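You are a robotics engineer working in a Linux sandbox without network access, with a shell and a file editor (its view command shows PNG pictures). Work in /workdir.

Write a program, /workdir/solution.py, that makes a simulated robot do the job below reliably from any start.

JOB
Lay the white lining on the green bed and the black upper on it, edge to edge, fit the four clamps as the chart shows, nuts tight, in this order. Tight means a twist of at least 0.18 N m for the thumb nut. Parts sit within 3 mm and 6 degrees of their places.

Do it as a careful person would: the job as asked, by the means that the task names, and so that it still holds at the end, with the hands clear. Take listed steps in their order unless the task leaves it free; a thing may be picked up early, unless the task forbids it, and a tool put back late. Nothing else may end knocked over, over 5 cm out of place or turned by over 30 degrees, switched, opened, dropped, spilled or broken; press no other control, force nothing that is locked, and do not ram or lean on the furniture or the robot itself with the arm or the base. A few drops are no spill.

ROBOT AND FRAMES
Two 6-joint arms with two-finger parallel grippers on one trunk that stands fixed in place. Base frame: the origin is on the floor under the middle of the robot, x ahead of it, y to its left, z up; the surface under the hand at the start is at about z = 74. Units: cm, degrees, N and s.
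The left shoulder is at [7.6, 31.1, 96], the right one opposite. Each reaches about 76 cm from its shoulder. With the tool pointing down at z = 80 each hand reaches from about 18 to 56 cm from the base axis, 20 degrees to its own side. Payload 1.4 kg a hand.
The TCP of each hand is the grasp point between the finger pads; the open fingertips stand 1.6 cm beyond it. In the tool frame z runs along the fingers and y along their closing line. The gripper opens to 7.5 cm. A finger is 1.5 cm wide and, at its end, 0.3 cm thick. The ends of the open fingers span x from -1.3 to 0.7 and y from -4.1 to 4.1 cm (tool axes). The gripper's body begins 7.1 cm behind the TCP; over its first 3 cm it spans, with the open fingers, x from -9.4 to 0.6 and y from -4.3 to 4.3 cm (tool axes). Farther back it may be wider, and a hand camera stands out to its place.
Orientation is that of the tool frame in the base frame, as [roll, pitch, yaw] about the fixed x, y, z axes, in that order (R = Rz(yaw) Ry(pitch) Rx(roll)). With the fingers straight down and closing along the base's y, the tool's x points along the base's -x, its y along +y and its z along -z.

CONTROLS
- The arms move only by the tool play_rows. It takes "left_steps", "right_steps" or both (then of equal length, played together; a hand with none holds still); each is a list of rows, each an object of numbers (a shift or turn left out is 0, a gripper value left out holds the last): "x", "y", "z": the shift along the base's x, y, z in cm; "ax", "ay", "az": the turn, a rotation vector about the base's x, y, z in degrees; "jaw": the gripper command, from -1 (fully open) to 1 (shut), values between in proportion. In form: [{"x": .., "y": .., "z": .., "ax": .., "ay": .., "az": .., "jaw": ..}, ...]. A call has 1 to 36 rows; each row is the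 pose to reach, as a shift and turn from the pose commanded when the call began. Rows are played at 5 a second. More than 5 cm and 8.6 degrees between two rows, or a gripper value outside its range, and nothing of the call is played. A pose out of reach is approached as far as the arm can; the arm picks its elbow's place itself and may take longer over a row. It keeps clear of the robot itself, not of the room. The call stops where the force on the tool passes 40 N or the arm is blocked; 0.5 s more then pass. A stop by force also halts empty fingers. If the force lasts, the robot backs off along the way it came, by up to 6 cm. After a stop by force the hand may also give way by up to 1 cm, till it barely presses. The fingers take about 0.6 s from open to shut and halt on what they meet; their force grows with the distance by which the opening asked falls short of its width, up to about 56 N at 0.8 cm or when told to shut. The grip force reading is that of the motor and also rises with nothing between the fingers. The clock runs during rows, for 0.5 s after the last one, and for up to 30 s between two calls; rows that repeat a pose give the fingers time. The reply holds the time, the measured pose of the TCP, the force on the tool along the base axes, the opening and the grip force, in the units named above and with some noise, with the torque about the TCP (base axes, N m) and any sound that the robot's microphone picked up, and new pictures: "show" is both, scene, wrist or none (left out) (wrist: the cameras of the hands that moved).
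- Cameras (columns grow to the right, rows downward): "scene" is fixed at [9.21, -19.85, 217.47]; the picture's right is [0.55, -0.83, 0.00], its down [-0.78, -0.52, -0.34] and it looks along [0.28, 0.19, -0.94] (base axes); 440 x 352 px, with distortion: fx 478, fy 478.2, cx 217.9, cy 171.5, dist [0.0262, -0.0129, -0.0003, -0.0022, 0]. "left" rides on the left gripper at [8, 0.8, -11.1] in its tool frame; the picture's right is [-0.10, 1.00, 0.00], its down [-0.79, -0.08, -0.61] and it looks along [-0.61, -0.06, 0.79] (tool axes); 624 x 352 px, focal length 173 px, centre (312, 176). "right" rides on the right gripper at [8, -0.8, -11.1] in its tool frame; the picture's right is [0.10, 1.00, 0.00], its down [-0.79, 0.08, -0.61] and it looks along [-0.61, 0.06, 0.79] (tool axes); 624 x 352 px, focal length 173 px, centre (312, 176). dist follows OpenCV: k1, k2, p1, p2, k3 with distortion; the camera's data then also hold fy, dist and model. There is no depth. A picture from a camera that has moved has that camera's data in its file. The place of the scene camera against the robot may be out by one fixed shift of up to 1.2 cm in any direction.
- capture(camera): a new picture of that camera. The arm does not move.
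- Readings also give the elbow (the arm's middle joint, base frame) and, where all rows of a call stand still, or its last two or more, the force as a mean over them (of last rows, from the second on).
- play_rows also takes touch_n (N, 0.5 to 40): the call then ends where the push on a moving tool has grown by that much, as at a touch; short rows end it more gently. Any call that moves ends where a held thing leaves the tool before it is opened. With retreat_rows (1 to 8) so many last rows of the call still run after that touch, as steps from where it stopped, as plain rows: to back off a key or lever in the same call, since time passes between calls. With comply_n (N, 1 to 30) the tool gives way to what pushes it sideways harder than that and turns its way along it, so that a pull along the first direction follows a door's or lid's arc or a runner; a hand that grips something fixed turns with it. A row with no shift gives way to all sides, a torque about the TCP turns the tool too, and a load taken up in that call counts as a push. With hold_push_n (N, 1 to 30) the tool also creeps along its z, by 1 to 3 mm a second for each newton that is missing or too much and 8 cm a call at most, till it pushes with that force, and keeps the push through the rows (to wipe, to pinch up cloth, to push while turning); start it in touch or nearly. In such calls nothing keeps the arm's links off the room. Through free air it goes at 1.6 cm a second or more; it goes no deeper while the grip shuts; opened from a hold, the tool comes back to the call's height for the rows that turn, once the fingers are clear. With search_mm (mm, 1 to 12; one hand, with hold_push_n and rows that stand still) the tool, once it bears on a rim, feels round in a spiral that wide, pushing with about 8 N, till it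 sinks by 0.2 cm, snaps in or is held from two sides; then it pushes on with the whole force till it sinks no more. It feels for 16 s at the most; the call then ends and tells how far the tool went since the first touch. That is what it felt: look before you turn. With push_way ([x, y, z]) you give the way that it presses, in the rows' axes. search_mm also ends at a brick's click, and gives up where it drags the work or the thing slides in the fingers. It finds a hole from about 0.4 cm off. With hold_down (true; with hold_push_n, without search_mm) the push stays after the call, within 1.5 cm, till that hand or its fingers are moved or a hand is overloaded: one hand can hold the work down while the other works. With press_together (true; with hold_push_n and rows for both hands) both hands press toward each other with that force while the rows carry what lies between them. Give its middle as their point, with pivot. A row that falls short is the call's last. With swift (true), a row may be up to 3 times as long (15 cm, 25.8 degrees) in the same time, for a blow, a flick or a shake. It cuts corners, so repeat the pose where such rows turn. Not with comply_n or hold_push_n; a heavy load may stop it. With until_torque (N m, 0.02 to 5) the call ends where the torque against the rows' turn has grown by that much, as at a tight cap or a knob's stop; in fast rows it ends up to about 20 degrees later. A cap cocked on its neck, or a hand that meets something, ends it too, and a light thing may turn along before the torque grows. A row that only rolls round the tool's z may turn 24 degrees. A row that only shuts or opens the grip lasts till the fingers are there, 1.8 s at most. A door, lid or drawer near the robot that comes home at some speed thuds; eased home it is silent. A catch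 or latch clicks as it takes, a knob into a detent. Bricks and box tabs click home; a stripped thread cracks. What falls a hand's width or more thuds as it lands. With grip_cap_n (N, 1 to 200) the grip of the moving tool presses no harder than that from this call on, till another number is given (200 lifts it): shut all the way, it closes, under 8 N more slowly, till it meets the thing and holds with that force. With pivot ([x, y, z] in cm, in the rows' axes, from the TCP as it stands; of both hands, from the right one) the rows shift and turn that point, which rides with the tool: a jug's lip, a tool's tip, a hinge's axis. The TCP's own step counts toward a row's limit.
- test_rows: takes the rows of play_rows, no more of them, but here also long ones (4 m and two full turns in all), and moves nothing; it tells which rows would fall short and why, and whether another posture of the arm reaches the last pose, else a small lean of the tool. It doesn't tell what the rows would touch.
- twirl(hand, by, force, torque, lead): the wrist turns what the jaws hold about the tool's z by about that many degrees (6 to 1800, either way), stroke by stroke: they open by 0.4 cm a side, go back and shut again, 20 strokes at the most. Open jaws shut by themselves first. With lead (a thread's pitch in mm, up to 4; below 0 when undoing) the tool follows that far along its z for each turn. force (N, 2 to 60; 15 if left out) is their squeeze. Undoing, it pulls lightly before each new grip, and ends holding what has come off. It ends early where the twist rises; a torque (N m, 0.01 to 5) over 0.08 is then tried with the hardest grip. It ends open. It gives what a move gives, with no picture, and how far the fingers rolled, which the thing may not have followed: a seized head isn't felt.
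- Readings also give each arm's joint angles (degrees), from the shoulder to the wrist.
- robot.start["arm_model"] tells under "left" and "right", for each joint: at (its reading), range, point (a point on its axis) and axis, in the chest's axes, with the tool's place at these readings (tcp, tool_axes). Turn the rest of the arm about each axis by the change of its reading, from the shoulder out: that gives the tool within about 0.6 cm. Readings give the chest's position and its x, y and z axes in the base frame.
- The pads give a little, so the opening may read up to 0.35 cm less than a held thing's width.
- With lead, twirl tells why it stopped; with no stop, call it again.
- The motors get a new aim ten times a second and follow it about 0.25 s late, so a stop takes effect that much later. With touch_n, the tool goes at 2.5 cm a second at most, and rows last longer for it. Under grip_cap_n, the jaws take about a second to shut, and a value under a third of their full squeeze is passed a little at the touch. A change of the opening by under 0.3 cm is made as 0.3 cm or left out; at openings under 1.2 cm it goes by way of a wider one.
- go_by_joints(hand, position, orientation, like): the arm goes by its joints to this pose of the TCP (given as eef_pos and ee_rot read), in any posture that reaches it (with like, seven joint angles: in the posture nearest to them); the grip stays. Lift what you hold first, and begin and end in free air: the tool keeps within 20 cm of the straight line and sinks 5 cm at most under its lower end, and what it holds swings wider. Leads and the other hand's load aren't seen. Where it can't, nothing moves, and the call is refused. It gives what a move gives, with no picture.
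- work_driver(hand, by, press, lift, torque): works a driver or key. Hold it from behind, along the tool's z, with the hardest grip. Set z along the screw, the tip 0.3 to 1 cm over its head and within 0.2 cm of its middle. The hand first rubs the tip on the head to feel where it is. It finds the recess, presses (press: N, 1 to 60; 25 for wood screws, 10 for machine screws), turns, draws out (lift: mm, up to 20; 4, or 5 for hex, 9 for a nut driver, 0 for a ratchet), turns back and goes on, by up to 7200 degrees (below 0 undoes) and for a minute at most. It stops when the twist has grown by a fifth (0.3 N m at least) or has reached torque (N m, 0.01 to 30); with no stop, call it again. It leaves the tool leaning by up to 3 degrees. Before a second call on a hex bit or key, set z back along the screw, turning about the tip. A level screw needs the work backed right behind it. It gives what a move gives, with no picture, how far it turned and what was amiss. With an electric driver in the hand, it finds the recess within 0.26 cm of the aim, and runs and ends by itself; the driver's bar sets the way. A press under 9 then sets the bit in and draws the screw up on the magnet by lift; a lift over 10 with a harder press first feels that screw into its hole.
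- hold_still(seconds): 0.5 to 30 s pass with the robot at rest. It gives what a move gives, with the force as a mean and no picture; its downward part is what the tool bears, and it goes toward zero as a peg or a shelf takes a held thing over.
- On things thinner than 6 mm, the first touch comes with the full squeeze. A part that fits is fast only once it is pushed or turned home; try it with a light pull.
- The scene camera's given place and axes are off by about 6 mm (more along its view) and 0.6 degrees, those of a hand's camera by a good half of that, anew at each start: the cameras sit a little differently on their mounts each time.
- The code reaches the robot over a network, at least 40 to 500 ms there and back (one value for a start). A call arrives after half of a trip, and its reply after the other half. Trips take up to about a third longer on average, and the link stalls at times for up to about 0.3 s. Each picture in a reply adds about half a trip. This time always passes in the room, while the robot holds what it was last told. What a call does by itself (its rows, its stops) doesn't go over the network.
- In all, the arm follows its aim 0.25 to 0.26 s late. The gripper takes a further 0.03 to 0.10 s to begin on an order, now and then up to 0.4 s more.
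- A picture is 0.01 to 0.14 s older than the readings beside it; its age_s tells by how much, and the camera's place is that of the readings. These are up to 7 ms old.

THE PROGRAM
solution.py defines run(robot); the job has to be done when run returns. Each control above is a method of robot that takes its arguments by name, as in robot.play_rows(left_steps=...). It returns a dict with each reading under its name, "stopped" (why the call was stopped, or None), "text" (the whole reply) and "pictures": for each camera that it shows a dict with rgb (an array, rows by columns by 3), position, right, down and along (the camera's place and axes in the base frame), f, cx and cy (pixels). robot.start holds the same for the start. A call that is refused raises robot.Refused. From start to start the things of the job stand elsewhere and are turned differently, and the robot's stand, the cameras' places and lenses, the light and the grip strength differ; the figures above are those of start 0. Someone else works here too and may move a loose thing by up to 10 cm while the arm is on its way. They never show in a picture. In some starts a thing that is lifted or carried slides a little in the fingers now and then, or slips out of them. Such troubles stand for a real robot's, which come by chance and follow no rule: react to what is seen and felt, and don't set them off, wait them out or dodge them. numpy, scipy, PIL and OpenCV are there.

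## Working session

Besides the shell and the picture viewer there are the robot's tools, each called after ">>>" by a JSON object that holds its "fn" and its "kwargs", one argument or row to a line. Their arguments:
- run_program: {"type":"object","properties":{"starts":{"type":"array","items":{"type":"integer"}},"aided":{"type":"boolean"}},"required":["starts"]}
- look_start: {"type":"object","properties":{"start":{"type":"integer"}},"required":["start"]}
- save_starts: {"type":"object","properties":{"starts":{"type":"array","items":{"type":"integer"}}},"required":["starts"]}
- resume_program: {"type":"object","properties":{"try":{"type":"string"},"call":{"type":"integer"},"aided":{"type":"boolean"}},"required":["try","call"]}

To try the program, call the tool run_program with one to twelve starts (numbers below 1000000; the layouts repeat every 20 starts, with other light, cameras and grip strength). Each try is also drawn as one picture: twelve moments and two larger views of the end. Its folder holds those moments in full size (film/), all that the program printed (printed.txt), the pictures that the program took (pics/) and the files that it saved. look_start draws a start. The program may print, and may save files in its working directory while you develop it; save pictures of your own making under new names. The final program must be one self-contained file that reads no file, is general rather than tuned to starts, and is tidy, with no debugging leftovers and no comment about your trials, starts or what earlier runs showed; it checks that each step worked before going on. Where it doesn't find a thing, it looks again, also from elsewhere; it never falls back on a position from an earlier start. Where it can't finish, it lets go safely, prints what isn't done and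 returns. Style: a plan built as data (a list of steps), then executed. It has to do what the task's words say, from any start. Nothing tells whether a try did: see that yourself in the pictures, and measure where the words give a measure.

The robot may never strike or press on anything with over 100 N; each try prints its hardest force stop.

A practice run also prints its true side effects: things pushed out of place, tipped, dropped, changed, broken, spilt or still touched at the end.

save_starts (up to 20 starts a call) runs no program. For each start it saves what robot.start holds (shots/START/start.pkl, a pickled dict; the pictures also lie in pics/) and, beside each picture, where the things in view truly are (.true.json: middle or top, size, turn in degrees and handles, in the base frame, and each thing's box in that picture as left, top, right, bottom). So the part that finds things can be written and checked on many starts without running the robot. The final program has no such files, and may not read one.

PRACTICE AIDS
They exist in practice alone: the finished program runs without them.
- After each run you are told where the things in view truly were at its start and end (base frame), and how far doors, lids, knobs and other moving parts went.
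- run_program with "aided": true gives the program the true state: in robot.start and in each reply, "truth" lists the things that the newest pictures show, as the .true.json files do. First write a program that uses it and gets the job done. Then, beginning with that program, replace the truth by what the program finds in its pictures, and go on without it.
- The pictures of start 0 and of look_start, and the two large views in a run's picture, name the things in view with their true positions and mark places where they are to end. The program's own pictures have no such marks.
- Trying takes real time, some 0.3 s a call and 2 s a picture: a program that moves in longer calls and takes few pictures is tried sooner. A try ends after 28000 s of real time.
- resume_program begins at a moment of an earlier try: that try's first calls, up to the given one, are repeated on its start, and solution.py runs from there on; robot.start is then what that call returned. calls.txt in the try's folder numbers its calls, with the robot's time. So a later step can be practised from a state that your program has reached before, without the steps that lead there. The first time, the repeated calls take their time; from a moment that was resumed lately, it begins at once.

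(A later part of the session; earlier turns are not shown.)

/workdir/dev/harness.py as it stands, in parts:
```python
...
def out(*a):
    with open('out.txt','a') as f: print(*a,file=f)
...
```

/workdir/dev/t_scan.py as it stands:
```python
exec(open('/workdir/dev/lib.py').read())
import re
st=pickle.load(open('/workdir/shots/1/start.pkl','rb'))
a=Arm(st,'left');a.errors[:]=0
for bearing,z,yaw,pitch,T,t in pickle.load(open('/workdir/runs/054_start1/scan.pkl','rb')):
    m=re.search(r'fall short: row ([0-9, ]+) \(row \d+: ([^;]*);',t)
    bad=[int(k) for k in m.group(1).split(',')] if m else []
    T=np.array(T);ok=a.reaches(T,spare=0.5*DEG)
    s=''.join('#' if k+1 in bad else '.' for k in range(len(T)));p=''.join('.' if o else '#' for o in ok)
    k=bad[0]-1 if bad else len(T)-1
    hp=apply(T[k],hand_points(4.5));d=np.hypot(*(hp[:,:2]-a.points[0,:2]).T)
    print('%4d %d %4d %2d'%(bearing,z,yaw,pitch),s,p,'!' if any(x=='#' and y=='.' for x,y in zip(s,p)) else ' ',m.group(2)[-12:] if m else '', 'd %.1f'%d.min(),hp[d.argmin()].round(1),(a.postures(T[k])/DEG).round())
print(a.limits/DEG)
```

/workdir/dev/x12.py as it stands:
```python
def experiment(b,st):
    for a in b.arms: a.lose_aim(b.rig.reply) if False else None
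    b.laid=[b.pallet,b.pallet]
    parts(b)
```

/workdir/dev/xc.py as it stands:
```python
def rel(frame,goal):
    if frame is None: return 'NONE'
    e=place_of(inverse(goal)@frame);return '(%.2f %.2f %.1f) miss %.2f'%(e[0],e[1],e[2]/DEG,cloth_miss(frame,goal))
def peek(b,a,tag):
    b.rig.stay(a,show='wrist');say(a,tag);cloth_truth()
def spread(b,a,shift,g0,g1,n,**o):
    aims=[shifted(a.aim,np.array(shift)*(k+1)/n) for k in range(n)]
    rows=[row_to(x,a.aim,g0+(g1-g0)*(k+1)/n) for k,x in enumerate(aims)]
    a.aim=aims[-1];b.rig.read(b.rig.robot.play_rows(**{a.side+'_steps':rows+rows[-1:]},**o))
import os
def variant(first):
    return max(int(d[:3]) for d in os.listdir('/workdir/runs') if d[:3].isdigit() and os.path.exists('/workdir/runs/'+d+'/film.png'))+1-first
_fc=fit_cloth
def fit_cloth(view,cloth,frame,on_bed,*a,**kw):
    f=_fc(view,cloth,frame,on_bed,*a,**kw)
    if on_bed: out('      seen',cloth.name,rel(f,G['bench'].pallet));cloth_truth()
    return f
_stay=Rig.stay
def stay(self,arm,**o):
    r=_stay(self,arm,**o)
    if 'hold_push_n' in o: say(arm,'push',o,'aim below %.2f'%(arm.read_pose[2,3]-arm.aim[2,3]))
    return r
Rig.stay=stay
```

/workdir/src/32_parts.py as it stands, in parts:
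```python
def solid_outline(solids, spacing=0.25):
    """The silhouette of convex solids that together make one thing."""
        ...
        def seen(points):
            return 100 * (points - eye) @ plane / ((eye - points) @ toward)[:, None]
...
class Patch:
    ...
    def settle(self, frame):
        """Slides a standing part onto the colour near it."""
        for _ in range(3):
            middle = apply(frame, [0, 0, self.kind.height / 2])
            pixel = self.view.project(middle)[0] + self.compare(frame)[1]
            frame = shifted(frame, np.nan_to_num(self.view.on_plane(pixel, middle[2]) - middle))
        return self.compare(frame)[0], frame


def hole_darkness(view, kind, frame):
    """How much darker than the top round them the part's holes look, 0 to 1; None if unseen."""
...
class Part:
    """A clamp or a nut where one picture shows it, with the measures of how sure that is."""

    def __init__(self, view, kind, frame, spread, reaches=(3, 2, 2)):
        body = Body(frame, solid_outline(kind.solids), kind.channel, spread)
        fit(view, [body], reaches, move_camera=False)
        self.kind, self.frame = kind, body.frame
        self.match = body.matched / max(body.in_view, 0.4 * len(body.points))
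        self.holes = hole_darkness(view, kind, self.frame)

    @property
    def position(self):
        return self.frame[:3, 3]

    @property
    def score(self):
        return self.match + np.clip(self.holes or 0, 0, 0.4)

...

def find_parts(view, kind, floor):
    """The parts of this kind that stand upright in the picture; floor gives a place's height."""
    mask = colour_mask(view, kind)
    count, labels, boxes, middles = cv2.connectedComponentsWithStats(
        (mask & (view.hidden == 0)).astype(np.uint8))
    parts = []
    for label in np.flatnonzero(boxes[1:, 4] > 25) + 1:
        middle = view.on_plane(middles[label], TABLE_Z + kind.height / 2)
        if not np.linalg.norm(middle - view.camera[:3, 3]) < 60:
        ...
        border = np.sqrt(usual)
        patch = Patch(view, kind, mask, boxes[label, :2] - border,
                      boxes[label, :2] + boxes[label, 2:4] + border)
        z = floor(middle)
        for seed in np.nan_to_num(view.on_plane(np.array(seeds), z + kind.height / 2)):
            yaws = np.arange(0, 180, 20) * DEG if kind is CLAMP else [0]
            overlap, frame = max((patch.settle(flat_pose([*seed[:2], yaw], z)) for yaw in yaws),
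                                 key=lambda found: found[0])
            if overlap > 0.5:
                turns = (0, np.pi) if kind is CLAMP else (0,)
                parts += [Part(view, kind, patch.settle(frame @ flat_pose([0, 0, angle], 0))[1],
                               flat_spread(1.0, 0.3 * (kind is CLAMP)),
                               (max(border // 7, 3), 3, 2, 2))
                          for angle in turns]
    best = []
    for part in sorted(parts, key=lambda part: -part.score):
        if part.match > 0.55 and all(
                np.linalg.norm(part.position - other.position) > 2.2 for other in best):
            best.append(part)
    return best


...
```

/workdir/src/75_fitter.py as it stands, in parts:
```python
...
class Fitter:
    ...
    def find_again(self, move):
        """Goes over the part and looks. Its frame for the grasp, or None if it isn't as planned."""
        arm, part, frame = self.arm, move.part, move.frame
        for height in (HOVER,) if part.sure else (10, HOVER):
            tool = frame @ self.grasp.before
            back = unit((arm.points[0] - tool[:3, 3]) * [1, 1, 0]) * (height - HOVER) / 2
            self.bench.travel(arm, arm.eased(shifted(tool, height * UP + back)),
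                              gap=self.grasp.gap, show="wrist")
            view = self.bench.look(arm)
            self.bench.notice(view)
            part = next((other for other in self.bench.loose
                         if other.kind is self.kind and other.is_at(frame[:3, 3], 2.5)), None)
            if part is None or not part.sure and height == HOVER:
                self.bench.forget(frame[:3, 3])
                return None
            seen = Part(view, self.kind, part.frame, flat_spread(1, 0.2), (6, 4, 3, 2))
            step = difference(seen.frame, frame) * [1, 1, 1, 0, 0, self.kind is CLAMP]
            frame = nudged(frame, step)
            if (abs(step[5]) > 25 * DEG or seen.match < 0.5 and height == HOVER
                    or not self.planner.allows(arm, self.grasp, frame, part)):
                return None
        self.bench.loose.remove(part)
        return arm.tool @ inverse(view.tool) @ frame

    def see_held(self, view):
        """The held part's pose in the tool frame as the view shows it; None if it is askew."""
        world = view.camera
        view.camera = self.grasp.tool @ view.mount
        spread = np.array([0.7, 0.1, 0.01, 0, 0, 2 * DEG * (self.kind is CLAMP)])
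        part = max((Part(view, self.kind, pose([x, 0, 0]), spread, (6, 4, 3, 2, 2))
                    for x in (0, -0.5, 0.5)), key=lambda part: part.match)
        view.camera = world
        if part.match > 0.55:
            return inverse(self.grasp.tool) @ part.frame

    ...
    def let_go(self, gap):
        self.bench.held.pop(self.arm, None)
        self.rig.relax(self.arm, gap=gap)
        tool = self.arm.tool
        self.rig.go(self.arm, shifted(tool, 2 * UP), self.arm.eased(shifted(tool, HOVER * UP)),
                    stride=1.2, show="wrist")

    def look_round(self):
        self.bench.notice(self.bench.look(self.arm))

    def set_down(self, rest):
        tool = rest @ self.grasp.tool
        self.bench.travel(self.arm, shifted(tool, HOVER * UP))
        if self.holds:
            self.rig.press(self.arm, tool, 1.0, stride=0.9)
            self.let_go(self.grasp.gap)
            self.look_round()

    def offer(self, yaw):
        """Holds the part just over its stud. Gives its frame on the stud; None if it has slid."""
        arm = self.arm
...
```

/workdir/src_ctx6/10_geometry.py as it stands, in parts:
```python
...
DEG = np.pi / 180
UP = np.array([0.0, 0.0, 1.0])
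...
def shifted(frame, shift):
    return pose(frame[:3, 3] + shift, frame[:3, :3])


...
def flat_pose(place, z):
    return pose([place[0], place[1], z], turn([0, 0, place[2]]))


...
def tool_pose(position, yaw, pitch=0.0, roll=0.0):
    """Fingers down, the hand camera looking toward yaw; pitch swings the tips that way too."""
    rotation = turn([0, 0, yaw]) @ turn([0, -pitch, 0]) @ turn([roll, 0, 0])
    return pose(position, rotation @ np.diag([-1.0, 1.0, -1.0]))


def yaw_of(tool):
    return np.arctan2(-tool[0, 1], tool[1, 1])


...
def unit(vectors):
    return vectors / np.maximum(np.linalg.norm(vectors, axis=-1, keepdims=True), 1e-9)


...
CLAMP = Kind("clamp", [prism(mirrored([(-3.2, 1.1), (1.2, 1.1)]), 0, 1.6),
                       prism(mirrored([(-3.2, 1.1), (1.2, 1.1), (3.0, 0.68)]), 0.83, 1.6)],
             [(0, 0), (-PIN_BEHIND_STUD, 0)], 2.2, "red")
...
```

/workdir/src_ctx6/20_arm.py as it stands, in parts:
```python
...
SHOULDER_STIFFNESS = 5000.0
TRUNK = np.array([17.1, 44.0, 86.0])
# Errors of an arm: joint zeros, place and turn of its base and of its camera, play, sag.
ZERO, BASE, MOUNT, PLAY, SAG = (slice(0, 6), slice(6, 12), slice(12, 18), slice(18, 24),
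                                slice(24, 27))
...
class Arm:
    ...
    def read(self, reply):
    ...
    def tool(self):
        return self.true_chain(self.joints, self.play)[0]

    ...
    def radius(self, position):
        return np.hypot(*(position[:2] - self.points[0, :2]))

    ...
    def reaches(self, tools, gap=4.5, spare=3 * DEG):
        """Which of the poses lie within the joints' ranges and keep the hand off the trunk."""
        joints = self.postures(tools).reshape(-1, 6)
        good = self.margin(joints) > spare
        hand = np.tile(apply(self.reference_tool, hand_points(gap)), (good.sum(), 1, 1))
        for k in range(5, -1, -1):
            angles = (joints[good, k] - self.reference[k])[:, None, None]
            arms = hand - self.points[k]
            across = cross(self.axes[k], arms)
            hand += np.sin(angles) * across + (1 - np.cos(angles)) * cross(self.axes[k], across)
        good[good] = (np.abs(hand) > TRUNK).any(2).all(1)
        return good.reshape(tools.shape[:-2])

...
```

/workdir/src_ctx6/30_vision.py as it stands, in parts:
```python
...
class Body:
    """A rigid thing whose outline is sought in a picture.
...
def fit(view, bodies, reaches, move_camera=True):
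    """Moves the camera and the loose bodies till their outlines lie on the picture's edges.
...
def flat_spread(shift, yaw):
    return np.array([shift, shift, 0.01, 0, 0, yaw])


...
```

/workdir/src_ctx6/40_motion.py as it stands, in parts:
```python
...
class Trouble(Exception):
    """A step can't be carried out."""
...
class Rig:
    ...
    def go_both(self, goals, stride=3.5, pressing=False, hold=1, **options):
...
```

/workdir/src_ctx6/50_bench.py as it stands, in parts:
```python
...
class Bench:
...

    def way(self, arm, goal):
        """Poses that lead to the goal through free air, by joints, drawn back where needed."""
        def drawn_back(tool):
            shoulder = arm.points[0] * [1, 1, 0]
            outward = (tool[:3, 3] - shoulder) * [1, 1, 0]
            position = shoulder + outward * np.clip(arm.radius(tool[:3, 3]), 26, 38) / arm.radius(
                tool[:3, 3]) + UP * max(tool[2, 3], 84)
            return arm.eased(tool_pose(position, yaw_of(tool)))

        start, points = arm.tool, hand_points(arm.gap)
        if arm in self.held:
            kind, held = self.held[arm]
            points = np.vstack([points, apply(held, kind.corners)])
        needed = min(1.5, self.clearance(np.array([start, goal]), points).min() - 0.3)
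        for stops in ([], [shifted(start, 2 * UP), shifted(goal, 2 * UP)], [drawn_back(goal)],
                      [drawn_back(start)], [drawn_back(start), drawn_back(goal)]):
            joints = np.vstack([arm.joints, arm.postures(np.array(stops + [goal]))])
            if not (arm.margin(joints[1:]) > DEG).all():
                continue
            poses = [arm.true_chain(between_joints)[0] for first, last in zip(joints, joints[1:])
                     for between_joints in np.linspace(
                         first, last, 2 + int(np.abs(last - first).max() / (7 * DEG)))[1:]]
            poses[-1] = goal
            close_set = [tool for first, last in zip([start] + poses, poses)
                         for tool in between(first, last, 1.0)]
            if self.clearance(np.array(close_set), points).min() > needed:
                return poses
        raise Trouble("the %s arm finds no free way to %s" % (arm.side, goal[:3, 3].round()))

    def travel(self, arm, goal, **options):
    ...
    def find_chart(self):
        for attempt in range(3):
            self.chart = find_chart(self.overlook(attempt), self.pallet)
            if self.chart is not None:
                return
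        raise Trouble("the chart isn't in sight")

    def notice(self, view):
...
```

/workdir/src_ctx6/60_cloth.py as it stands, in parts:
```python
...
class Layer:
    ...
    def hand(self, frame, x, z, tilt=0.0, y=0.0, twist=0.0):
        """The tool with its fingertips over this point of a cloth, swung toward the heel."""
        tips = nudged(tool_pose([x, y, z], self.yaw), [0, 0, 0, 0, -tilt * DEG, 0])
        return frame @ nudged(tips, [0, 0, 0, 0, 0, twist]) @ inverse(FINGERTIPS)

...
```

```bash
cd /workdir; python3 - <<'E'
s=open('src/20_arm.py').read()
s=s.replace('''TRUNK = np.array([17.1, 44.0, 86.0])
''','''TRUNK = np.array([17.1, 44.0, 86.0])
SHOULDER_RADIUS, SHOULDER_TOP = 7.8, 104.0
''')
s=s.replace('''keep the hand off the trunk."""''','''keep the hand off the robot."""''')
s=s.replace('''        good[good] = (np.abs(hand) > TRUNK).any(2).all(1)
''','''        beside = np.linalg.norm((hand - self.points[0])[..., :2], axis=-1) > SHOULDER_RADIUS
        good[good] = ((np.abs(hand) > TRUNK).any(2)
                      & (beside | (hand[..., 2] > SHOULDER_TOP))).all(1)
''')
open('src/20_arm.py','w').write(s)

s=open('src/50_bench.py').read()
s=s.replace('''    def way(self, arm, goal):
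        """Poses that lead to the goal through free air, by joints, drawn back where needed."""''','''    def way(self, arm, goal, attempt=0):
        """Poses that lead to the goal through free air, by joints, drawn back where needed."""''')
s=s.replace('''        for stops in ([], [shifted(start, 2 * UP), shifted(goal, 2 * UP)], [drawn_back(goal)],
                      [drawn_back(start)], [drawn_back(start), drawn_back(goal)]):
''','''        ways = []
        for stops in ([], [shifted(start, 2 * UP), shifted(goal, 2 * UP)], [drawn_back(goal)],
                      [drawn_back(start)], [drawn_back(start), drawn_back(goal)])[2 * attempt:]:
''')
s=s.replace('''                return poses
        raise Trouble("the %s arm finds no free way to %s" % (arm.side, goal[:3, 3].round()))
''','''                ways.append((np.sum(~arm.reaches(np.array(poses), arm.gap, DEG)), poses))
                if not ways[-1][0]:
                    break
        if not ways:
            raise Trouble("the %s arm finds no free way to %s" % (arm.side, goal[:3, 3].round()))
        return min(ways, key=lambda way: way[0])[1]
''')
s=s.replace('''        for _ in range(3):
            if self.rig.go_both({arm: self.way(arm, goal) for arm, goal in goals.items()},
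                                stride=4.5, **options):
                return
        raise Trouble("a hand is stopped on its way: %s" % self.rig.reply["stopped"])
''','''        for attempt in range(3):
            if self.rig.go_both({arm: self.way(arm, goal, attempt) for arm, goal in goals.items()},
                                stride=4.5, **options):
                return
        raise Trouble("a hand is stopped on its way")
''')
open('src/50_bench.py','w').write(s)

s=open('src/32_parts.py').read()
s=s.replace('''    """A clamp or a nut where one picture shows it, with the measures of how sure that is."""

    def __init__(self, view, kind, frame, spread, reaches=(3, 2, 2)):
        body = Body(frame, solid_outline(kind.solids), kind.channel, spread)
        fit(view, [body], reaches, move_camera=False)
        self.kind, self.frame = kind, body.frame
        self.match = body.matched / max(body.in_view, 0.4 * len(body.points))
        self.holes = hole_darkness(view, kind, self.frame)
''','''    """A clamp or a nut, with how well its outline and its holes were seen."""

    def __init__(self, kind, frame, match=1.0, holes=1.0):
        self.kind, self.frame, self.match, self.holes = kind, frame, match, holes
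''')
s=s.replace('''def find_parts(view, kind, floor):''','''def fit_part(view, kind, frame, spread, reaches):
    """The part near this frame, as the picture shows it."""
    body = Body(frame, solid_outline(kind.solids), kind.channel, spread)
    fit(view, [body], reaches, move_camera=False)
    return Part(kind, body.frame, body.matched / max(body.in_view, 0.4 * len(body.points)),
                hole_darkness(view, kind, body.frame))


def find_parts(view, kind, floor):''')
s=s.replace('''            if overlap > 0.5:
                turns = (0, np.pi) if kind is CLAMP else (0,)
                parts += [Part(view, kind, patch.settle(frame @ flat_pose([0, 0, angle], 0))[1],
                               flat_spread(1.0, 0.3 * (kind is CLAMP)),
                               (max(border // 7, 3), 3, 2, 2))
                          for angle in turns]
''','''            if overlap > 0.5:
                turns = (0, np.pi) if kind is CLAMP else (0,)
                parts += [fit_part(view, kind, patch.settle(frame @ flat_pose([0, 0, angle], 0))[1],
                                   flat_spread(1.0, 0.3 * (kind is CLAMP)),
                                   (max(border // 7, 3), 3, 2, 2))
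                          for angle in turns]
''')
open('src/32_parts.py','w').write(s)

s=open('src/75_fitter.py').read()
s=s.replace("seen = Part(view,","seen = fit_part(view,").replace("part = max((Part(view,","part = max((fit_part(view,")
s=s.replace('''            self.let_go(self.grasp.gap)
            self.look_round()

    def offer''','''            self.let_go(self.grasp.gap)
            self.bench.loose.append(Part(self.kind, rest))
            self.look_round()

    def offer''')
open('src/75_fitter.py','w').write(s)
E
grep -n "Part(" src/*.py; python3 dev/t_scan.py | grep '!'; echo "053_start1 147" > dev/resume.txt; python3 build.py 90 dev/harness.py dev/xc.py dev/xp.py dev/x12.py
```

```text
src/32_parts.py:115:    return Part(kind, body.frame, body.matched / max(body.in_view, 0.4 * len(body.points)),
src/75_fitter.py:116:            self.bench.loose.append(Part(self.kind, rest))
  30 77   80  0 ...........########## ............######### ! robot's body d 14.0 [18.1 37.1 82.4] [-42.   9. 151.  20.  90.  68.]
```

```bash
cd /workdir; echo "047_start1 130" > dev/resume.txt; cat > dev/pl.sh <<'E'
#!/bin/bash
# compact parts log
R=${1:-$(ls -d /workdir/runs/*| tail -1)}; echo $R
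grep -v "capture\| look \|TRUE\|SNAP\|  seen \|push [lr]" $R/out.txt | sed 's/  */ /g; s/ w[0-9]* / /; s/ F \[[^]]*\]//; s/\[ 0\. -0\. /[/; s/\[-0\. 0\. /[/; s/known.*//' | cut -c1-${W:-150}
E
chmod +x dev/pl.sh
```

```text
(no output)
```

>>> {"fn": "resume_program", "kwargs": {
  "try": "047_start1",
  "call": 130,
  "aided": true
}}

```text
start 1: the program ran to its end; ended at 420 s after 51 calls; force stops 0; side effects: pallet clamp0 is still touched; picture: runs/055_start1/film.png
truly, at the start (base frame, cm): junior lining middle [30.2, 31.0, 74.1], its own corners [[38.5, 20.1, 74.1], [38.5, 41.9, 74.1], [20.4, 35.8, 74.1], [20.4, 26.2, 74.1]], 100% lying open; junior upper middle [30.2, -32.0, 74.2], its own corners [[38.5, -42.9, 74.2], [38.5, -21.1, 74.2], [20.4, -27.2, 74.2], [20.4, -36.8, 74.2]], 100% lying open; finger clamp middle [63.4, 26.4, 74.8], turned -21.0 degrees; finger clamp middle [52.5, 20.3, 74.8], turned 63.0 degrees; finger clamp middle [51.6, 8.0, 74.8], turned -14.0 degrees; finger clamp middle [45.0, 29.9, 74.8], turned -57.0 degrees; thumb nut middle [41.8, -21.5, 74.7], turned 72.0 degrees; thumb nut middle [51.4, -5.9, 74.7], turned -49.0 degrees; thumb nut middle [43.7, -37.9, 74.7], turned 90.0 degrees; thumb nut middle [54.7, -39.3, 74.7], turned -81.0 degrees; left insole middle [29.3, -53.7, 75.2], turned -90.0 degrees; left midsole middle [29.3, -63.5, 74.7], turned -90.0 degrees; side pad middle [44.5, -53.5, 74.4], turned -90.0 degrees; ball pad middle [44.5, -59.0, 74.4], turned -90.0 degrees; heel cushion middle [44.5, -65.0, 74.4], turned -90.0 degrees; shank middle [50.7, -59.0, 75.2], turned 0.0 degrees
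truly, at the end (base frame, cm): junior lining middle [33.3, -0.5, 75.2], its own corners [[41.7, -11.2, 75.2], [41.5, 10.4, 75.2], [23.5, 4.1, 75.2], [23.6, -5.2, 75.2]], 100% lying open; junior upper middle [33.7, -0.8, 75.5], its own corners [[42.0, -11.7, 75.5], [42.0, 10.0, 75.5], [24.1, 3.8, 75.5], [23.9, -5.6, 75.6]], 100% lying open; finger clamp middle [63.3, 26.1, 78.2], turned -21.0 degrees; finger clamp middle [35.7, 11.0, 75.6], turned 101.0 degrees; finger clamp middle [23.8, 7.6, 75.6], turned 128.0 degrees; finger clamp middle [35.8, -12.0, 75.6], turned -100.0 degrees; thumb nut middle [41.8, -21.5, 74.7], turned 72.0 degrees; thumb nut middle [51.4, -5.9, 74.7], turned -49.0 degrees; thumb nut middle [43.7, -37.9, 74.7], turned 90.0 degrees; thumb nut middle [54.7, -39.3, 74.7], turned -81.0 degrees; left insole middle [29.3, -53.7, 75.2], turned -90.0 degrees; chart middle [67.0, -1.8, 87.3], turned -92.0 degrees; left midsole middle [29.3, -63.5, 74.7], turned -90.0 degrees; side pad middle [44.5, -53.5, 74.4], turned -90.0 degrees; ball pad middle [44.5, -59.0, 74.4], turned -90.0 degrees; heel cushion middle [44.5, -65.0, 74.4], turned -90.0 degrees
```

```bash
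cd /workdir; dev/pl.sh | tail -n +18 | head -230
```

```text
146 t335 FITTED clamp 3
 seat est-true [-0.02 0.12 -0.03] yaw -1.0 true at [ 3.12 -11.42 74.8 ] tilt 0
146 t335 PLAN clamp 0 
 MOVE l y180p15 [18.74 8.51] -> [-6. 21.5] cost 11.6
 found est-true [0.12 0.11 0.01] yaw 0.4 true at [18.8 8.5 74. ] tilt 0
154 t353 TAKE True 2.1
159 t363 PLAN clamp 0 
 MOVE l y-0p0 [-6.23 21.57] -> seat cost 1.4
 found est-true [0.15 0.04 0.02] yaw -0.4 true at [-6.15 21.47 74. ] tilt 0
166 t386 HELD [ 0.07 -0.02 -0. ] [0.6] gap 2.13 z 73.89
 held est-true [ 0.08 0.08 -0.11] yaw 0.9 true at [-6.05 21.46 74. ] tilt 0
167 t387 TAKE True 2.13
169 t394 HELD [ 0.11 -0.05 -0. ] [0. 0. 0.] gap 2.13 z 77.61
 held est-true [ 0.05 -0.22 -0.09] yaw -0.5 true at [-8.84 8.3 77.7 ] tilt 0
169 t394 offer goal [ 0. -0.] [-0.05 0.08 2.84] yaw -0.3 Mz -0.05 gap 2.13 57.3
170 t397 tap [0. 0.] landed [-0.14 -0.12] z -0.36
171 t399 lower True [-0.05 -0.18 1.2 ] yaw -0.0 Mz -0.05 gap 2.13 56.9
172 t401 lower True [-0.12 -0.25 -0.07] yaw -0.2 Mz -0.04 gap 2.13 57.1
175 t405 FITTED clamp 0
 seat est-true [ 0.09 0. -0.03] yaw -0.2 true at [-8.84 8. 74.8 ] tilt 0
175 t405 PLAN clamp 1 
 MOVE l y180p30s15 [30.58 26.87] -> [ -6. -21.5] cost 11.5
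 found est-true [-0.01 0.1 -0.01] yaw 0.1 true at [30.61 26.92 74. ] tilt 0
181 t420 TAKE True 2.1
e NutFitter)(b,i).run();snap()
 ~~~~~~~~~~~~~~~~~~~~~~~~~~~~~~~~~~~~~~~~~~~~~~~~~~~^^
 File "solution.py", line 2135, in g
 r=f(self,*a,**kw);after(self,r,*a,**kw);return r
 File "solution.py", line 1905, in run
 self.set_down(self.planner.best_rest(self.arm, self.grasp)
 ~~~~~~~~~~~~~^^^^^^^^^^^^^^^^^^^^^^^^^^^^^^^^^^^^^^^^^^^^^
 if move.rest is None else move.rest)
 ^^^^^^^^^^^^^^^^^^^^^^^^^^^^^^^^^^^^
 File "solution.py", line 1848, in set_down
 self.bench.travel(self.arm, shifted(tool, HOVER * UP))
 ~~~~~~~~~~~~~~~~~^^^^^^^^^^^^^^^^^^^^^^^^^^^^^^^^^^^^^
 File "solution.py", line 1228, in travel
 self.travel_both(goals, **options)
 ~~~~~~~~~~~~~~~~^^^^^^^^^^^^^^^^^^
 File "solution.py", line 1232, in travel_both
 if self.rig.go_both({arm: self.way(arm, goal, attempt) for arm, goal in goals.items()},
 ~~~~~~~~^^^^^^^^^^^^^^^^^^^^
 File "solution.py", line 1202, in way
 for stops in ([], [shifted(start, 2 * UP), shifted(goal, 2 * UP)], [drawn_back(goal)],
 ~~~~~~~~~~^^^^^^
 File "solution.py", line 1194, in drawn_back
 return arm.eased(tool_pose(position, yaw_of(tool)))
 ~~~~~~~~~^^^^^^^^^^^^^^^^^^^^^^^^^^^^^^^^^^^
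 File "solution.py", line 436, in eased
 raise Trouble("the %s arm can't reach %s" % (self.side, tool[:3, 3].round()))
<run_path>.Trouble: the left arm can't reach [21. -5. 84.]

END 181 t420 w193
```

```bash
cd /workdir; python3 - <<'E'
s=open('src/50_bench.py').read()
i=s.index('        def drawn_back(tool):');j=s.index('        start, points = arm.tool')
s=s[:i]+'''        def drawn_back(tool):
            outward = unit((tool[:3, 3] - arm.points[0]) * [1, 1, 0])
            position = arm.points[0] + outward * np.clip(arm.radius(tool[:3, 3]), 28, 38)
            return tool_pose([*position[:2], TRUNK[2] + 3], yaw_of(tool))

'''+s[j:]
open('src/50_bench.py','w').write(s)
E
python3 build.py 90 dev/harness.py dev/xc.py dev/xp.py dev/x12.py
```

```text
(no output)
```

>>> {"fn": "resume_program", "kwargs": {
  "try": "047_start1",
  "call": 130,
  "aided": true
}}

```text
start 1: the program ran to its end; ended at 1297 s after 406 calls; force stops 0; side effects: none; picture: runs/056_start1/film.png
truly, at the start (base frame, cm): junior lining middle [30.2, 31.0, 74.1], its own corners [[38.5, 20.1, 74.1], [38.5, 41.9, 74.1], [20.4, 35.8, 74.1], [20.4, 26.2, 74.1]], 100% lying open; junior upper middle [30.2, -32.0, 74.2], its own corners [[38.5, -42.9, 74.2], [38.5, -21.1, 74.2], [20.4, -27.2, 74.2], [20.4, -36.8, 74.2]], 100% lying open; finger clamp middle [63.4, 26.4, 74.8], turned -21.0 degrees; finger clamp middle [52.5, 20.3, 74.8], turned 63.0 degrees; finger clamp middle [51.6, 8.0, 74.8], turned -14.0 degrees; finger clamp middle [45.0, 29.9, 74.8], turned -57.0 degrees; thumb nut middle [41.8, -21.5, 74.7], turned 72.0 degrees; thumb nut middle [51.4, -5.9, 74.7], turned -49.0 degrees; thumb nut middle [43.7, -37.9, 74.7], turned 90.0 degrees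; thumb nut middle [54.7, -39.3, 74.7], turned -81.0 degrees; left insole middle [29.3, -53.7, 75.2], turned -90.0 degrees; left midsole middle [29.3, -63.5, 74.7], turned -90.0 degrees; side pad middle [44.5, -53.5, 74.4], turned -90.0 degrees; ball pad middle [44.5, -59.0, 74.4], turned -90.0 degrees; heel cushion middle [44.5, -65.0, 74.4], turned -90.0 degrees; shank middle [50.7, -59.0, 75.2], turned 0.0 degrees
truly, at the end (base frame, cm): junior lining middle [33.3, -0.5, 75.2], its own corners [[41.7, -11.2, 75.2], [41.5, 10.4, 75.2], [23.5, 4.1, 75.2], [23.6, -5.2, 75.2]], 100% lying open; junior upper middle [33.7, -0.8, 75.5], its own corners [[42.0, -11.7, 75.5], [42.0, 10.0, 75.5], [24.1, 3.8, 75.5], [23.9, -5.6, 75.5]], 100% lying open; finger clamp middle [23.9, -8.7, 75.6], turned -128.0 degrees; finger clamp middle [35.7, 11.0, 75.6], turned 101.0 degrees; finger clamp middle [23.8, 7.6, 75.6], turned 128.0 degrees; finger clamp middle [35.8, -12.0, 75.6], turned -101.0 degrees; thumb nut middle [35.8, -11.9, 77.1], turned -177.0 degrees; thumb nut middle [35.8, 10.9, 77.1], turned 109.0 degrees; thumb nut middle [23.9, 7.5, 77.1], turned 171.0 degrees; thumb nut middle [23.9, -8.5, 77.1], turned -8.0 degrees; chart middle [67.0, -1.8, 87.3], turned -92.0 degrees
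```

```bash
cd /workdir; dev/pl.sh | awk '/FITTED clamp 0/{p=1} p' | head -230
```

```text
172 t401 FITTED clamp 0
 seat est-true [ 0.09 0. -0.03] yaw -0.2 true at [-8.84 8. 74.8 ] tilt 0
172 t401 PLAN clamp 1 
 MOVE l y180p30s15 [30.73 26.88] -> [ -6. -21.5] cost 11.5
 found est-true [ 0. 0.16 -0.01] yaw 0.4 true at [30.61 26.92 74. ] tilt 0
179 t415 TAKE True 2.13
184 t428 PLAN clamp 1 
 MOVE r y-0p0 [ -5.71 -21.5 ] -> seat cost 1.4
 found est-true [ 0.01 0.04 -0.01] yaw -0.2 true at [ -5.85 -21.53 74. ] tilt 0
190 t447 HELD [ 0.29 -0.01 -0. ] [0.6] gap 2.13 z 73.81
 held est-true [ 0.19 0.05 -0.19] yaw -0.1 true at [ -6.05 -21.43 74. ] tilt 1
191 t449 TAKE True 2.13
193 t453 HELD [0.28 0. 0. ] [-0. -0. 0.8] gap 2.13 z 77.53
 held est-true [ 0.23 0.03 -0.17] yaw 0.3 true at [-8.84 -8.44 77.7 ] tilt 1
193 t453 offer goal [ 0. -0.] [ 0.15 -0.41 2.76] yaw 0.1 Mz -0.05 gap 2.13 57.0
194 t455 tap [0. 0.] landed [ 0.09 -0.09] z -0.56
195 t457 lower True [0.11 0.01 1.09] yaw -0.0 Mz 0.01 gap 2.13 56.5
196 t459 lower True [ 0.14 0.01 -0.11] yaw -0.1 Mz 0.0 gap 2.13 57.6
199 t463 FITTED clamp 1
 seat est-true [-0.01 0.14 -0.03] yaw 0.2 true at [-8.74 -8.14 74.8 ] tilt 0
199 t463 PLAN nut 2 
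 MOVE r y-0p8 [18.77 -5.57] -> seat cost 0.8
 found est-true [0.06 0.07 0.06] true at [18.7 -5.42 74. ] tilt 0
205 t474 HELD [0.41 0.01 0. ] [0. 0. 0.] gap 2.49 z 73.76
 held est-true [ 0.16 0.29 -0.24] true at [18.6 -5.42 74. ] tilt 0
206 t476 TAKE True 2.49
208 t482 HELD [ 0.38 -0.02 0. ] [0. 0. 0.] gap 2.49 z 77.16
 held est-true [-0.1 0.21 -0.14] true at [ 2.9 10.68 77.3 ] tilt 1
208 t482 offer goal [0.04 0.02] [-0.31 -0.44 2.34] yaw 162 Mz -0.02 gap 2.49 56.9
209 t485 tap [0. 0.] landed [-0.08 -0.37] z -0.07
210 t487 tap [0. 0.] landed [-0.12 -0.49] z -0.11
211 t490 tap [0. 0.] landed [-0.11 -0.38] z -0.10
212 t492 tap [0. 0.] landed [-0.23 -0.36] z -0.11
213 t494 tap [0. 0.] landed [-0.11 -0.22] z -0.10
214 t497 tap [0. 0.] landed [-0.11 -0.36] z -0.09
215 t499 tap [0. 0.] landed [-0.22 -0.45] z -0.13
216 t502 tap [0. 0.] landed [-0.13 -0.35] z -0.09
217 t506 twist -110 [0.04 0.11 1.95] yaw 52 Mz 0.06 gap 2.44 57.1
220 t514 HELD [ 0.5 -0.02 0. ] [0. 0. 0.] gap 2.44 z 77.12
 held est-true [-0.01 0.11 -0.18] true at [ 3.1 10.98 77.3 ] tilt 1
220 t514 offer goal [ 0.11 -0.01] [-0.05 -0.23 2.33] yaw 162 Mz -0.04 gap 2.44 56.4
221 t516 tap [0. 0.] landed [-0.13 -0.16] z -0.13
222 t519 tap [0. 0.] landed [-0.23 -0.47] z -0.17
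223 t521 tap [0. 0.] landed [-0.13 -0.28] z -0.16
224 t524 tap [0. 0.] landed [-0.08 -0.34] z -0.20
225 t526 tap [0. 0.] landed [-0.11 -0.42] z -0.22
226 t528 tap [0. 0.] landed [-0.22 -0.19] z -0.20
227 t531 tap [0. 0.] landed [-0.09 -0.45] z -0.21
228 t533 tap [0. 0.] landed [-0.24 -0.36] z -0.22
229 t537 twist -110 [-0.06 -0.21 2.04] yaw 52 Mz -0.02 gap 2.41 56.7
232 t546 HELD [ 0.62 -0.03 0. ] [0. 0. 0.] gap 2.41 z 77.36
 held est-true [-0.19 0.07 -0.34] true at [ 3. 11.18 77.7 ] tilt 1
232 t546 offer goal [ 0.03 -0.04] [-0.3 -0.04 2.59] yaw 162 Mz -0.06 gap 2.41 57.3
233 t548 tap [0. 0.] landed [-0.1 -0.36] z -0.21
234 t550 tap [0. 0.] landed [-0.01 -0.52] z -0.22
235 t553 tap [0. 0.] landed [-0.17 -0.29] z -0.23
236 t555 tap [0. 0.] landed [-0.25 -0.23] z -0.20
237 t558 tap [0. 0.] landed [-0.03 -0.27] z -0.22
238 t560 tap [0. 0.] landed [ 0.08 -0.29] z 0.08
239 t562 tap [0. 0.] landed [-0.26 0.01] z 0.02
240 t565 tap [0. 0.] landed [ 0.08 -0.47] z 0.07
241 t569 twist -110 [ 0.22 -0.24 2.33] yaw 52 Mz 0.05 gap 2.38 57.0
244 t577 HELD [ 0.34 -0.02 0. ] [0. 0. 0.] gap 2.38 z 77.51
 held est-true [ 0.08 -0.01 -0.09] true at [ 3.3 11.18 77.6 ] tilt 2
244 t577 SLID
244 t577 STARTED False [ 0.02 -0.03 2.74] yaw 162 Mz 0.02 gap 2.38 57.0
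249 t587 PLAN nut 2 
 MOVE l y-0p0 [-3.18 12.45] -> seat cost 0.4
 found est-true [ 0.09 0.03 -0.03] true at [-3.2 12.38 74.8 ] tilt 0
254 t603 HELD None gap 2.38 z 74.67
255 t604 TAKE True 2.38
260 t612 PLAN nut 2 
 MOVE l y-0p0 [-3.34 12.25] -> seat cost 0.4
 found est-true [ 0.1 -0.06 -0.03] true at [-3.5 12.18 74.8 ] tilt 0
264 t619 HELD None gap 2.38 z 74.67
265 t620 TAKE True 2.38
270 t628 PLAN nut 2 
 MOVE l y-0p0 [-3.32 12.17] -> seat cost 0.4
 found est-true [ 0.03 -0.05 -0.03] true at [-3.4 12.08 74.8 ] tilt 0
274 t635 HELD None gap 2.38 z 74.67
275 t636 TAKE True 2.38
280 t644 PLAN nut 2 
 MOVE l y-0p0 [-3.28 12.29] -> seat cost 0.4
 found est-true [-0.03 0. -0.03] true at [-3.3 12.18 74.8 ] tilt 0
284 t651 HELD None gap 2.38 z 74.67
285 t653 TAKE True 2.38
290 t661 PLAN nut 2 
 MOVE l y-0p0 [-3.38 12.36] -> seat cost 0.4
 found est-true [ 0.09 0.05 -0.03] true at [-3.5 12.28 74.8 ] tilt 0
294 t667 HELD None gap 2.38 z 74.68
295 t669 TAKE True 2.38
300 t677 PLAN nut 2 
 MOVE l y-0p0 [-3.37 12.24] -> seat cost 0.4
 found est-true [ 0.07 0.02 -0.03] true at [-3.4 12.18 74.8 ] tilt 0
304 t684 HELD None gap 2.38 z 74.68
305 t685 TAKE True 2.38
310 t693 PLAN nut 2 
 MOVE l y-0p0 [-3.23 11.97] -> seat cost 0.4
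 found est-true [-0.01 -0.13 -0.03] true at [-3.2 11.98 74.8 ] tilt 0
316 t703 HELD None gap 2.38 z 74.66
317 t704 TAKE True 2.38
322 t712 PLAN nut 2 
 MOVE l y-0p0 [-3.47 12.32] -> seat cost 0.4
 found est-true [-0. -0.01 -0.03] true at [-3.4 12.38 74.8 ] tilt 0
326 t719 HELD None gap 2.38 z 74.66
327 t721 TAKE True 2.38
332 t729 PLAN nut 2 
 MOVE l y-0p0 [-3.43 12.41] -> seat cost 0.4
 found est-true [ 0.07 -0.09 -0.03] true at [-3.5 12.38 74.8 ] tilt 0
336 t736 HELD None gap 2.38 z 74.69
337 t737 TAKE True 2.41
342 t745 PLAN nut 2 
 MOVE l y-0p0 [-3.37 12.14] -> seat cost 0.4
 found est-true [ 0.02 -0.01 -0.03] true at [-3.4 12.08 74.8 ] tilt 0
346 t752 HELD [ 0.29 0. -0. ] [0. 0. 0.] gap 2.41 z 74.68
 held est-true [ 0.07 -0.11 -0.12] true at [-3.4 12.08 74.8 ] tilt 0
347 t754 TAKE True 2.38
350 t765 HELD [ 0.2 -0.01 -0. ] [0. 0. 0.] gap 2.38 z 77.72
 held est-true [ 0.1 -0.06 -0.08] true at [ 2.9 11.38 77.8 ] tilt 1
350 t765 offer goal [ 0.04 -0.06] [-0.12 0.03 2.95] yaw 76 Mz -0.02 gap 2.38 56.6
351 t768 tap [0. 0.] landed [-0.23 0.13] z -0.02
352 t770 tap [0. 0.] landed [0.03 0.15] z -0.20
353 t772 tap [0. 0.] landed [-0.03 0.08] z -0.21
354 t777 twist -110 [-0.06 0.13 2.06] yaw -34 Mz 0.09 gap 2.38 56.9
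355 t779 STARTED True [-0.04 0.25 2.23] yaw -33 Mz 0.06 gap 2.38 57.2
358 t787 swing True [0.18 0.21 2.31] yaw -133 Mz 0.08 gap 2.41 43.6
360 t795 swing True [0.16 0.17 2.2 ] yaw -133 Mz 0.11 gap 2.41 48.9
362 t803 swing True [0.19 0.2 2.28] yaw -133 Mz 0.08 gap 2.44 54.8
364 t812 swing True [0.2 0.23 2.19] yaw -133 Mz 0.11 gap 2.49 55.8
366 t820 swing True [0.18 0.17 2.27] yaw -133 Mz 0.08 gap 2.49 55.6
368 t829 swing True [0.21 0.18 2.33] yaw -133 Mz 0.07 gap 2.44 55.6
370 t837 swing True [0.2 0.18 2.33] yaw -133 Mz 0.04 gap 2.41 43.8
372 t846 swing True [0.18 0.19 2.27] yaw -133 Mz 0.14 gap 2.41 52.9
374 t854 swing True [0.16 0.17 2.29] yaw -134 Mz 0.08 gap 2.44 55.2
 ! 376 play_rows stopped in row 12 (left hand): the torque grew by the amount asked; the commanded pose is now the measured one ['stopped in row 12 (l
376 t862 swing False [-0.07 0.13 2.13] yaw -107 Mz -0.15 gap 2.44 54.8
380 t868 twist -6 [-0.09 0.07 2.31] yaw 18 Mz 0.22 gap 2.44 57.3
381 t869 twist -6 [-0.04 0.05 2.31] yaw 13 Mz 0.13 gap 2.41 57.7
382 t871 twist -6 [-0.04 0.04 2.31] yaw 10 Mz 0.3 gap 2.38 57.1
383 t872 twist -6 [-0.08 0.06 2.31] yaw 7 Mz 0.36 gap 2.38 56.9
384 t873 twist -6 [-0.12 0.07 2.31] yaw 4 Mz 0.43 gap 2.38 57.3
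385 t875 twist -6 [-0.1 0.07 2.32] yaw 1 Mz 0.57 gap 2.38 57.0
388 t879 FITTED nut 2
 seat est-true [ 0. -0.08 -0.03] true at [ 3.1 11.38 76.4 ] tilt 0
388 t879 PLAN nut 3 
 MOVE r y-0p0 [ 9.06 -21.02] -> seat cost 0.8
 found est-true [ 0.08 0.26 -0.01] true at [ 9.1 -21.02 74. ] tilt 0
394 t892 HELD [ 0.11 -0.01 -0. ] [0. 0. 0.] gap 2.38 z 73.72
 held est-true [ 0.23 0.17 -0.28] true at [ 9.1 -21.02 74. ] tilt 0
395 t894 TAKE True 2.38
397 t903 HELD [ 0.13 -0.04 0. ] [0. 0. 0.] gap 2.38 z 77.49
 held est-true [ 0.06 0.16 -0.11] true at [ 3.1 -11.42 77.6 ] tilt 0
397 t903 offer goal [ 0.08 -0.05] [0.02 0.04 2.72] yaw 138 Mz 0.04 gap 2.38 57.1
398 t906 tap [0. 0.] landed [-0.04 0.05] z -0.26
399 t910 twist -110 [ 0.16 -0.03 1.98] yaw 29 Mz 0.11 gap 2.38 57.2
400 t911 STARTED True [ 0.16 -0.12 2.13] yaw 29 Mz 0.06 gap 2.38 57.2
403 t920 swing True [0.09 0.06 2.19] yaw -72 Mz 0.11 gap 2.41 48.3
405 t928 swing True [0.13 0.02 2.14] yaw -71 Mz 0.12 gap 2.41 49.1
407 t935 swing True [ 0.14 -0.07 2.16] yaw -72 Mz 0.06 gap 2.44 55.6
409 t944 swing True [ 0.16 -0.17 2.05] yaw -72 Mz 0.1 gap 2.49 55.8
411 t953 swing True [ 0.11 -0.1 2.19] yaw -72 Mz 0.11 gap 2.49 55.7
413 t961 swing True [ 0.15 -0.09 2.09] yaw -72 Mz 0.09 gap 2.44 55.2
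415 t969 swing True [ 0.17 -0.08 2.23] yaw -72 Mz 0.13 gap 2.41 44.8
417 t976 swing True [ 0.15 -0.07 2.22] yaw -72 Mz 0.05 gap 2.41 43.7
419 t984 swing True [ 0.13 -0.01 2.28] yaw -72 Mz 0.1 gap 2.44 55.4
 ! 421 play_rows stopped in row 12 (right hand): the torque grew by the amount asked; the commanded pose is now the measured one ['stopped in row 12 (
421 t991 swing False [ 0.21 -0.18 2.13] yaw -37 Mz -0.17 gap 2.44 53.5
425 t997 twist -6 [ 0.07 -0.13 2.24] yaw 79 Mz 0.17 gap 2.38 56.7
426 t999 twist -6 [ 0.11 -0.07 2.22] yaw 76 Mz 0.42 gap 2.38 57.0
427 t1000 twist -6 [ 0.12 -0.07 2.22] yaw 74 Mz 0.59 gap 2.38 57.1
430 t1004 FITTED nut 3
 seat est-true [-0. 0.12 -0.03] true at [ 3.1 -11.42 76.4 ] tilt 0
430 t1004 PLAN nut 0 
 MOVE r y-0p15 [ 11.15 -37.1 ] -> seat cost 5.6
 found est-true [0.16 0.16 0.01] true at [ 11. -37.42 74. ] tilt 0
434 t1013 HELD [0.35 0. 0. ] [0. 0. 0.] gap 2.49 z 73.82
 held est-true [ 0.27 0.23 -0.18] true at [ 11. -37.32 74. ] tilt 0
435 t1015 TAKE True 2.49
437 t1022 HELD [0.37 0.02 0. ] [0. 0. 0.] gap 2.49 z 77.85
 held est-true [-0.14 0.19 -0.05] true at [-8.5 8.08 77.9 ] tilt 0
437 t1022 offer goal [-0.13 0.05] [0.13 0.27 3.08] yaw 117 Mz 0.05 gap 2.49 56.8
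438 t1025 tap [0. 0.] landed [ 0.15 -0.19] z -0.03
439 t1027 tap [0. 0.] landed [-0.14 0.09] z -0.24
440 t1030 tap [0. 0.] landed [-0.09 0.03] z -0.23
 ! 441 play_rows None ["right hand out of reach, approached as far as the arm can: row 10 (row 10: the arm would meet the robot's body; short by 0.4 c
441 t1032 twist -110 [-0.07 0.22 2.07] yaw 55 Mz 0.11 gap 2.49 57.2
442 t1034 STARTED True [-0.05 0.24 2.18] yaw 55 Mz 0.09 gap 2.49 56.7
445 t1042 swing True [ 0.17 -0.24 1.71] yaw -43 Mz 0.08 gap 2.44 54.3
447 t1049 swing True [ 0.18 -0.18 2.23] yaw -43 Mz 0.12 gap 2.49 55.9
449 t1056 swing True [ 0.07 -0.17 2.26] yaw -44 Mz 0.1 gap 2.41 43.9
451 t1063 swing True [ 0.14 -0.24 2.3 ] yaw -43 Mz 0.16 gap 2.49 56.0
453 t1070 swing True [ 0.1 -0.22 2.23] yaw -43 Mz 0.12 gap 2.38 43.9
455 t1078 swing True [ 0.14 -0.23 2.19] yaw -44 Mz 0.13 gap 2.49 55.7
457 t1085 swing True [ 0.17 -0.17 2.37] yaw -43 Mz 0.09 gap 2.38 43.4
459 t1093 swing True [ 0.13 -0.21 2.29] yaw -43 Mz 0.11 gap 2.49 55.7
461 t1100 swing True [ 0.05 -0.14 2.17] yaw -43 Mz 0.08 gap 2.41 48.6
463 t1107 swing True [ 0.07 -0.12 2.28] yaw -43 Mz 0.1 gap 2.46 56.1
465 t1114 swing True [ 0.14 -0.22 2.17] yaw -43 Mz 0.13 gap 2.41 48.2
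467 t1121 swing True [ 0.05 -0.13 2.27] yaw -43 Mz 0.11 gap 2.46 56.0
469 t1129 swing True [ 0.06 -0.14 2.27] yaw -43 Mz 0.1 gap 2.41 48.5
 ! 471 play_rows stopped in row 4 (right hand): the torque grew by the amount asked; the commanded pose is now the measured one ['stopped in row 4 (ri
471 t1134 swing False [-0.1 0.15 2.37] yaw 74 Mz -0.12 gap 2.38 50.7
475 t1139 twist -6 [-0.26 0.24 2.3 ] yaw 83 Mz 0.22 gap 2.46 57.4
476 t1141 twist -6 [-0.14 0.21 2.32] yaw 78 Mz 0.18 gap 2.44 56.9
477 t1142 twist -6 [-0.14 0.14 2.32] yaw 74 Mz 0.18 gap 2.38 56.9
478 t1144 twist -6 [-0.07 0.09 2.32] yaw 69 Mz 0.33 gap 2.38 57.3
479 t1145 twist -6 [-0.06 0.14 2.32] yaw 66 Mz 0.33 gap 2.38 56.8
480 t1146 twist -6 [-0.04 0.11 2.32] yaw 63 Mz 0.49 gap 2.38 56.7
483 t1150 FITTED nut 0
 seat est-true [ 0.05 0.02 -0.03] true at [-8.8 7.98 76.4 ] tilt 0
483 t1150 PLAN nut 1 
 MOVE r y-0p15 [ 22.05 -38.53] -> seat cost 4.5
 found est-true [ 0.07 0.24 -0. ] true at [ 22. -38.82 74. ] tilt 0
488 t1162 HELD [0.24 0. 0. ] [0. 0. 0.] gap 2.44 z 73.70
 held est-true [ 0.23 0.35 -0.3 ] true at [ 22. -38.72 74. ] tilt 0
489 t1164 TAKE True 2.44
491 t1170 HELD [ 0.31 -0.01 0. ] [0. 0. 0.] gap 2.44 z 77.91
 held est-true [-0.11 0.31 -0.09] true at [-8.7 -8.32 78. ] tilt 0
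491 t1170 offer goal [-0.05 -0.05] [-0.05 0.01 3.16] yaw 121 Mz 0.04 gap 2.44 56.7
492 t1173 tap [0. 0.] landed [-0.19 -0.22] z 0.03
493 t1175 tap [0. 0.] landed [-0.08 -0.12] z 0.02
494 t1178 tap [0. 0.] landed [-0.22 -0.07] z 0.02
495 t1180 tap [0. 0.] landed [-0.01 -0.13] z 0.01
 ! 496 play_rows None ["right hand out of reach, approached as far as the arm can: row 15 (row 15: the arm would meet the robot's body; short by 0.0 c
496 t1184 twist -110 [0.09 0.15 2.12] yaw 30 Mz 0.08 gap 2.41 56.8
497 t1186 STARTED True [0.09 0.11 2.18] yaw 30 Mz 0.08 gap 2.41 57.2
500 t1194 swing True [-0.21 0.22 1.9 ] yaw -54 Mz 0.12 gap 2.49 55.0
502 t1201 swing True [-0.09 0.13 2.17] yaw -55 Mz 0.1 gap 2.49 55.7
504 t1209 swing True [-0.01 0.01 2.27] yaw -55 Mz 0.09 gap 2.44 54.4
506 t1215 swing True [-0.04 0.06 2.23] yaw -55 Mz 0.14 gap 2.41 49.0
```

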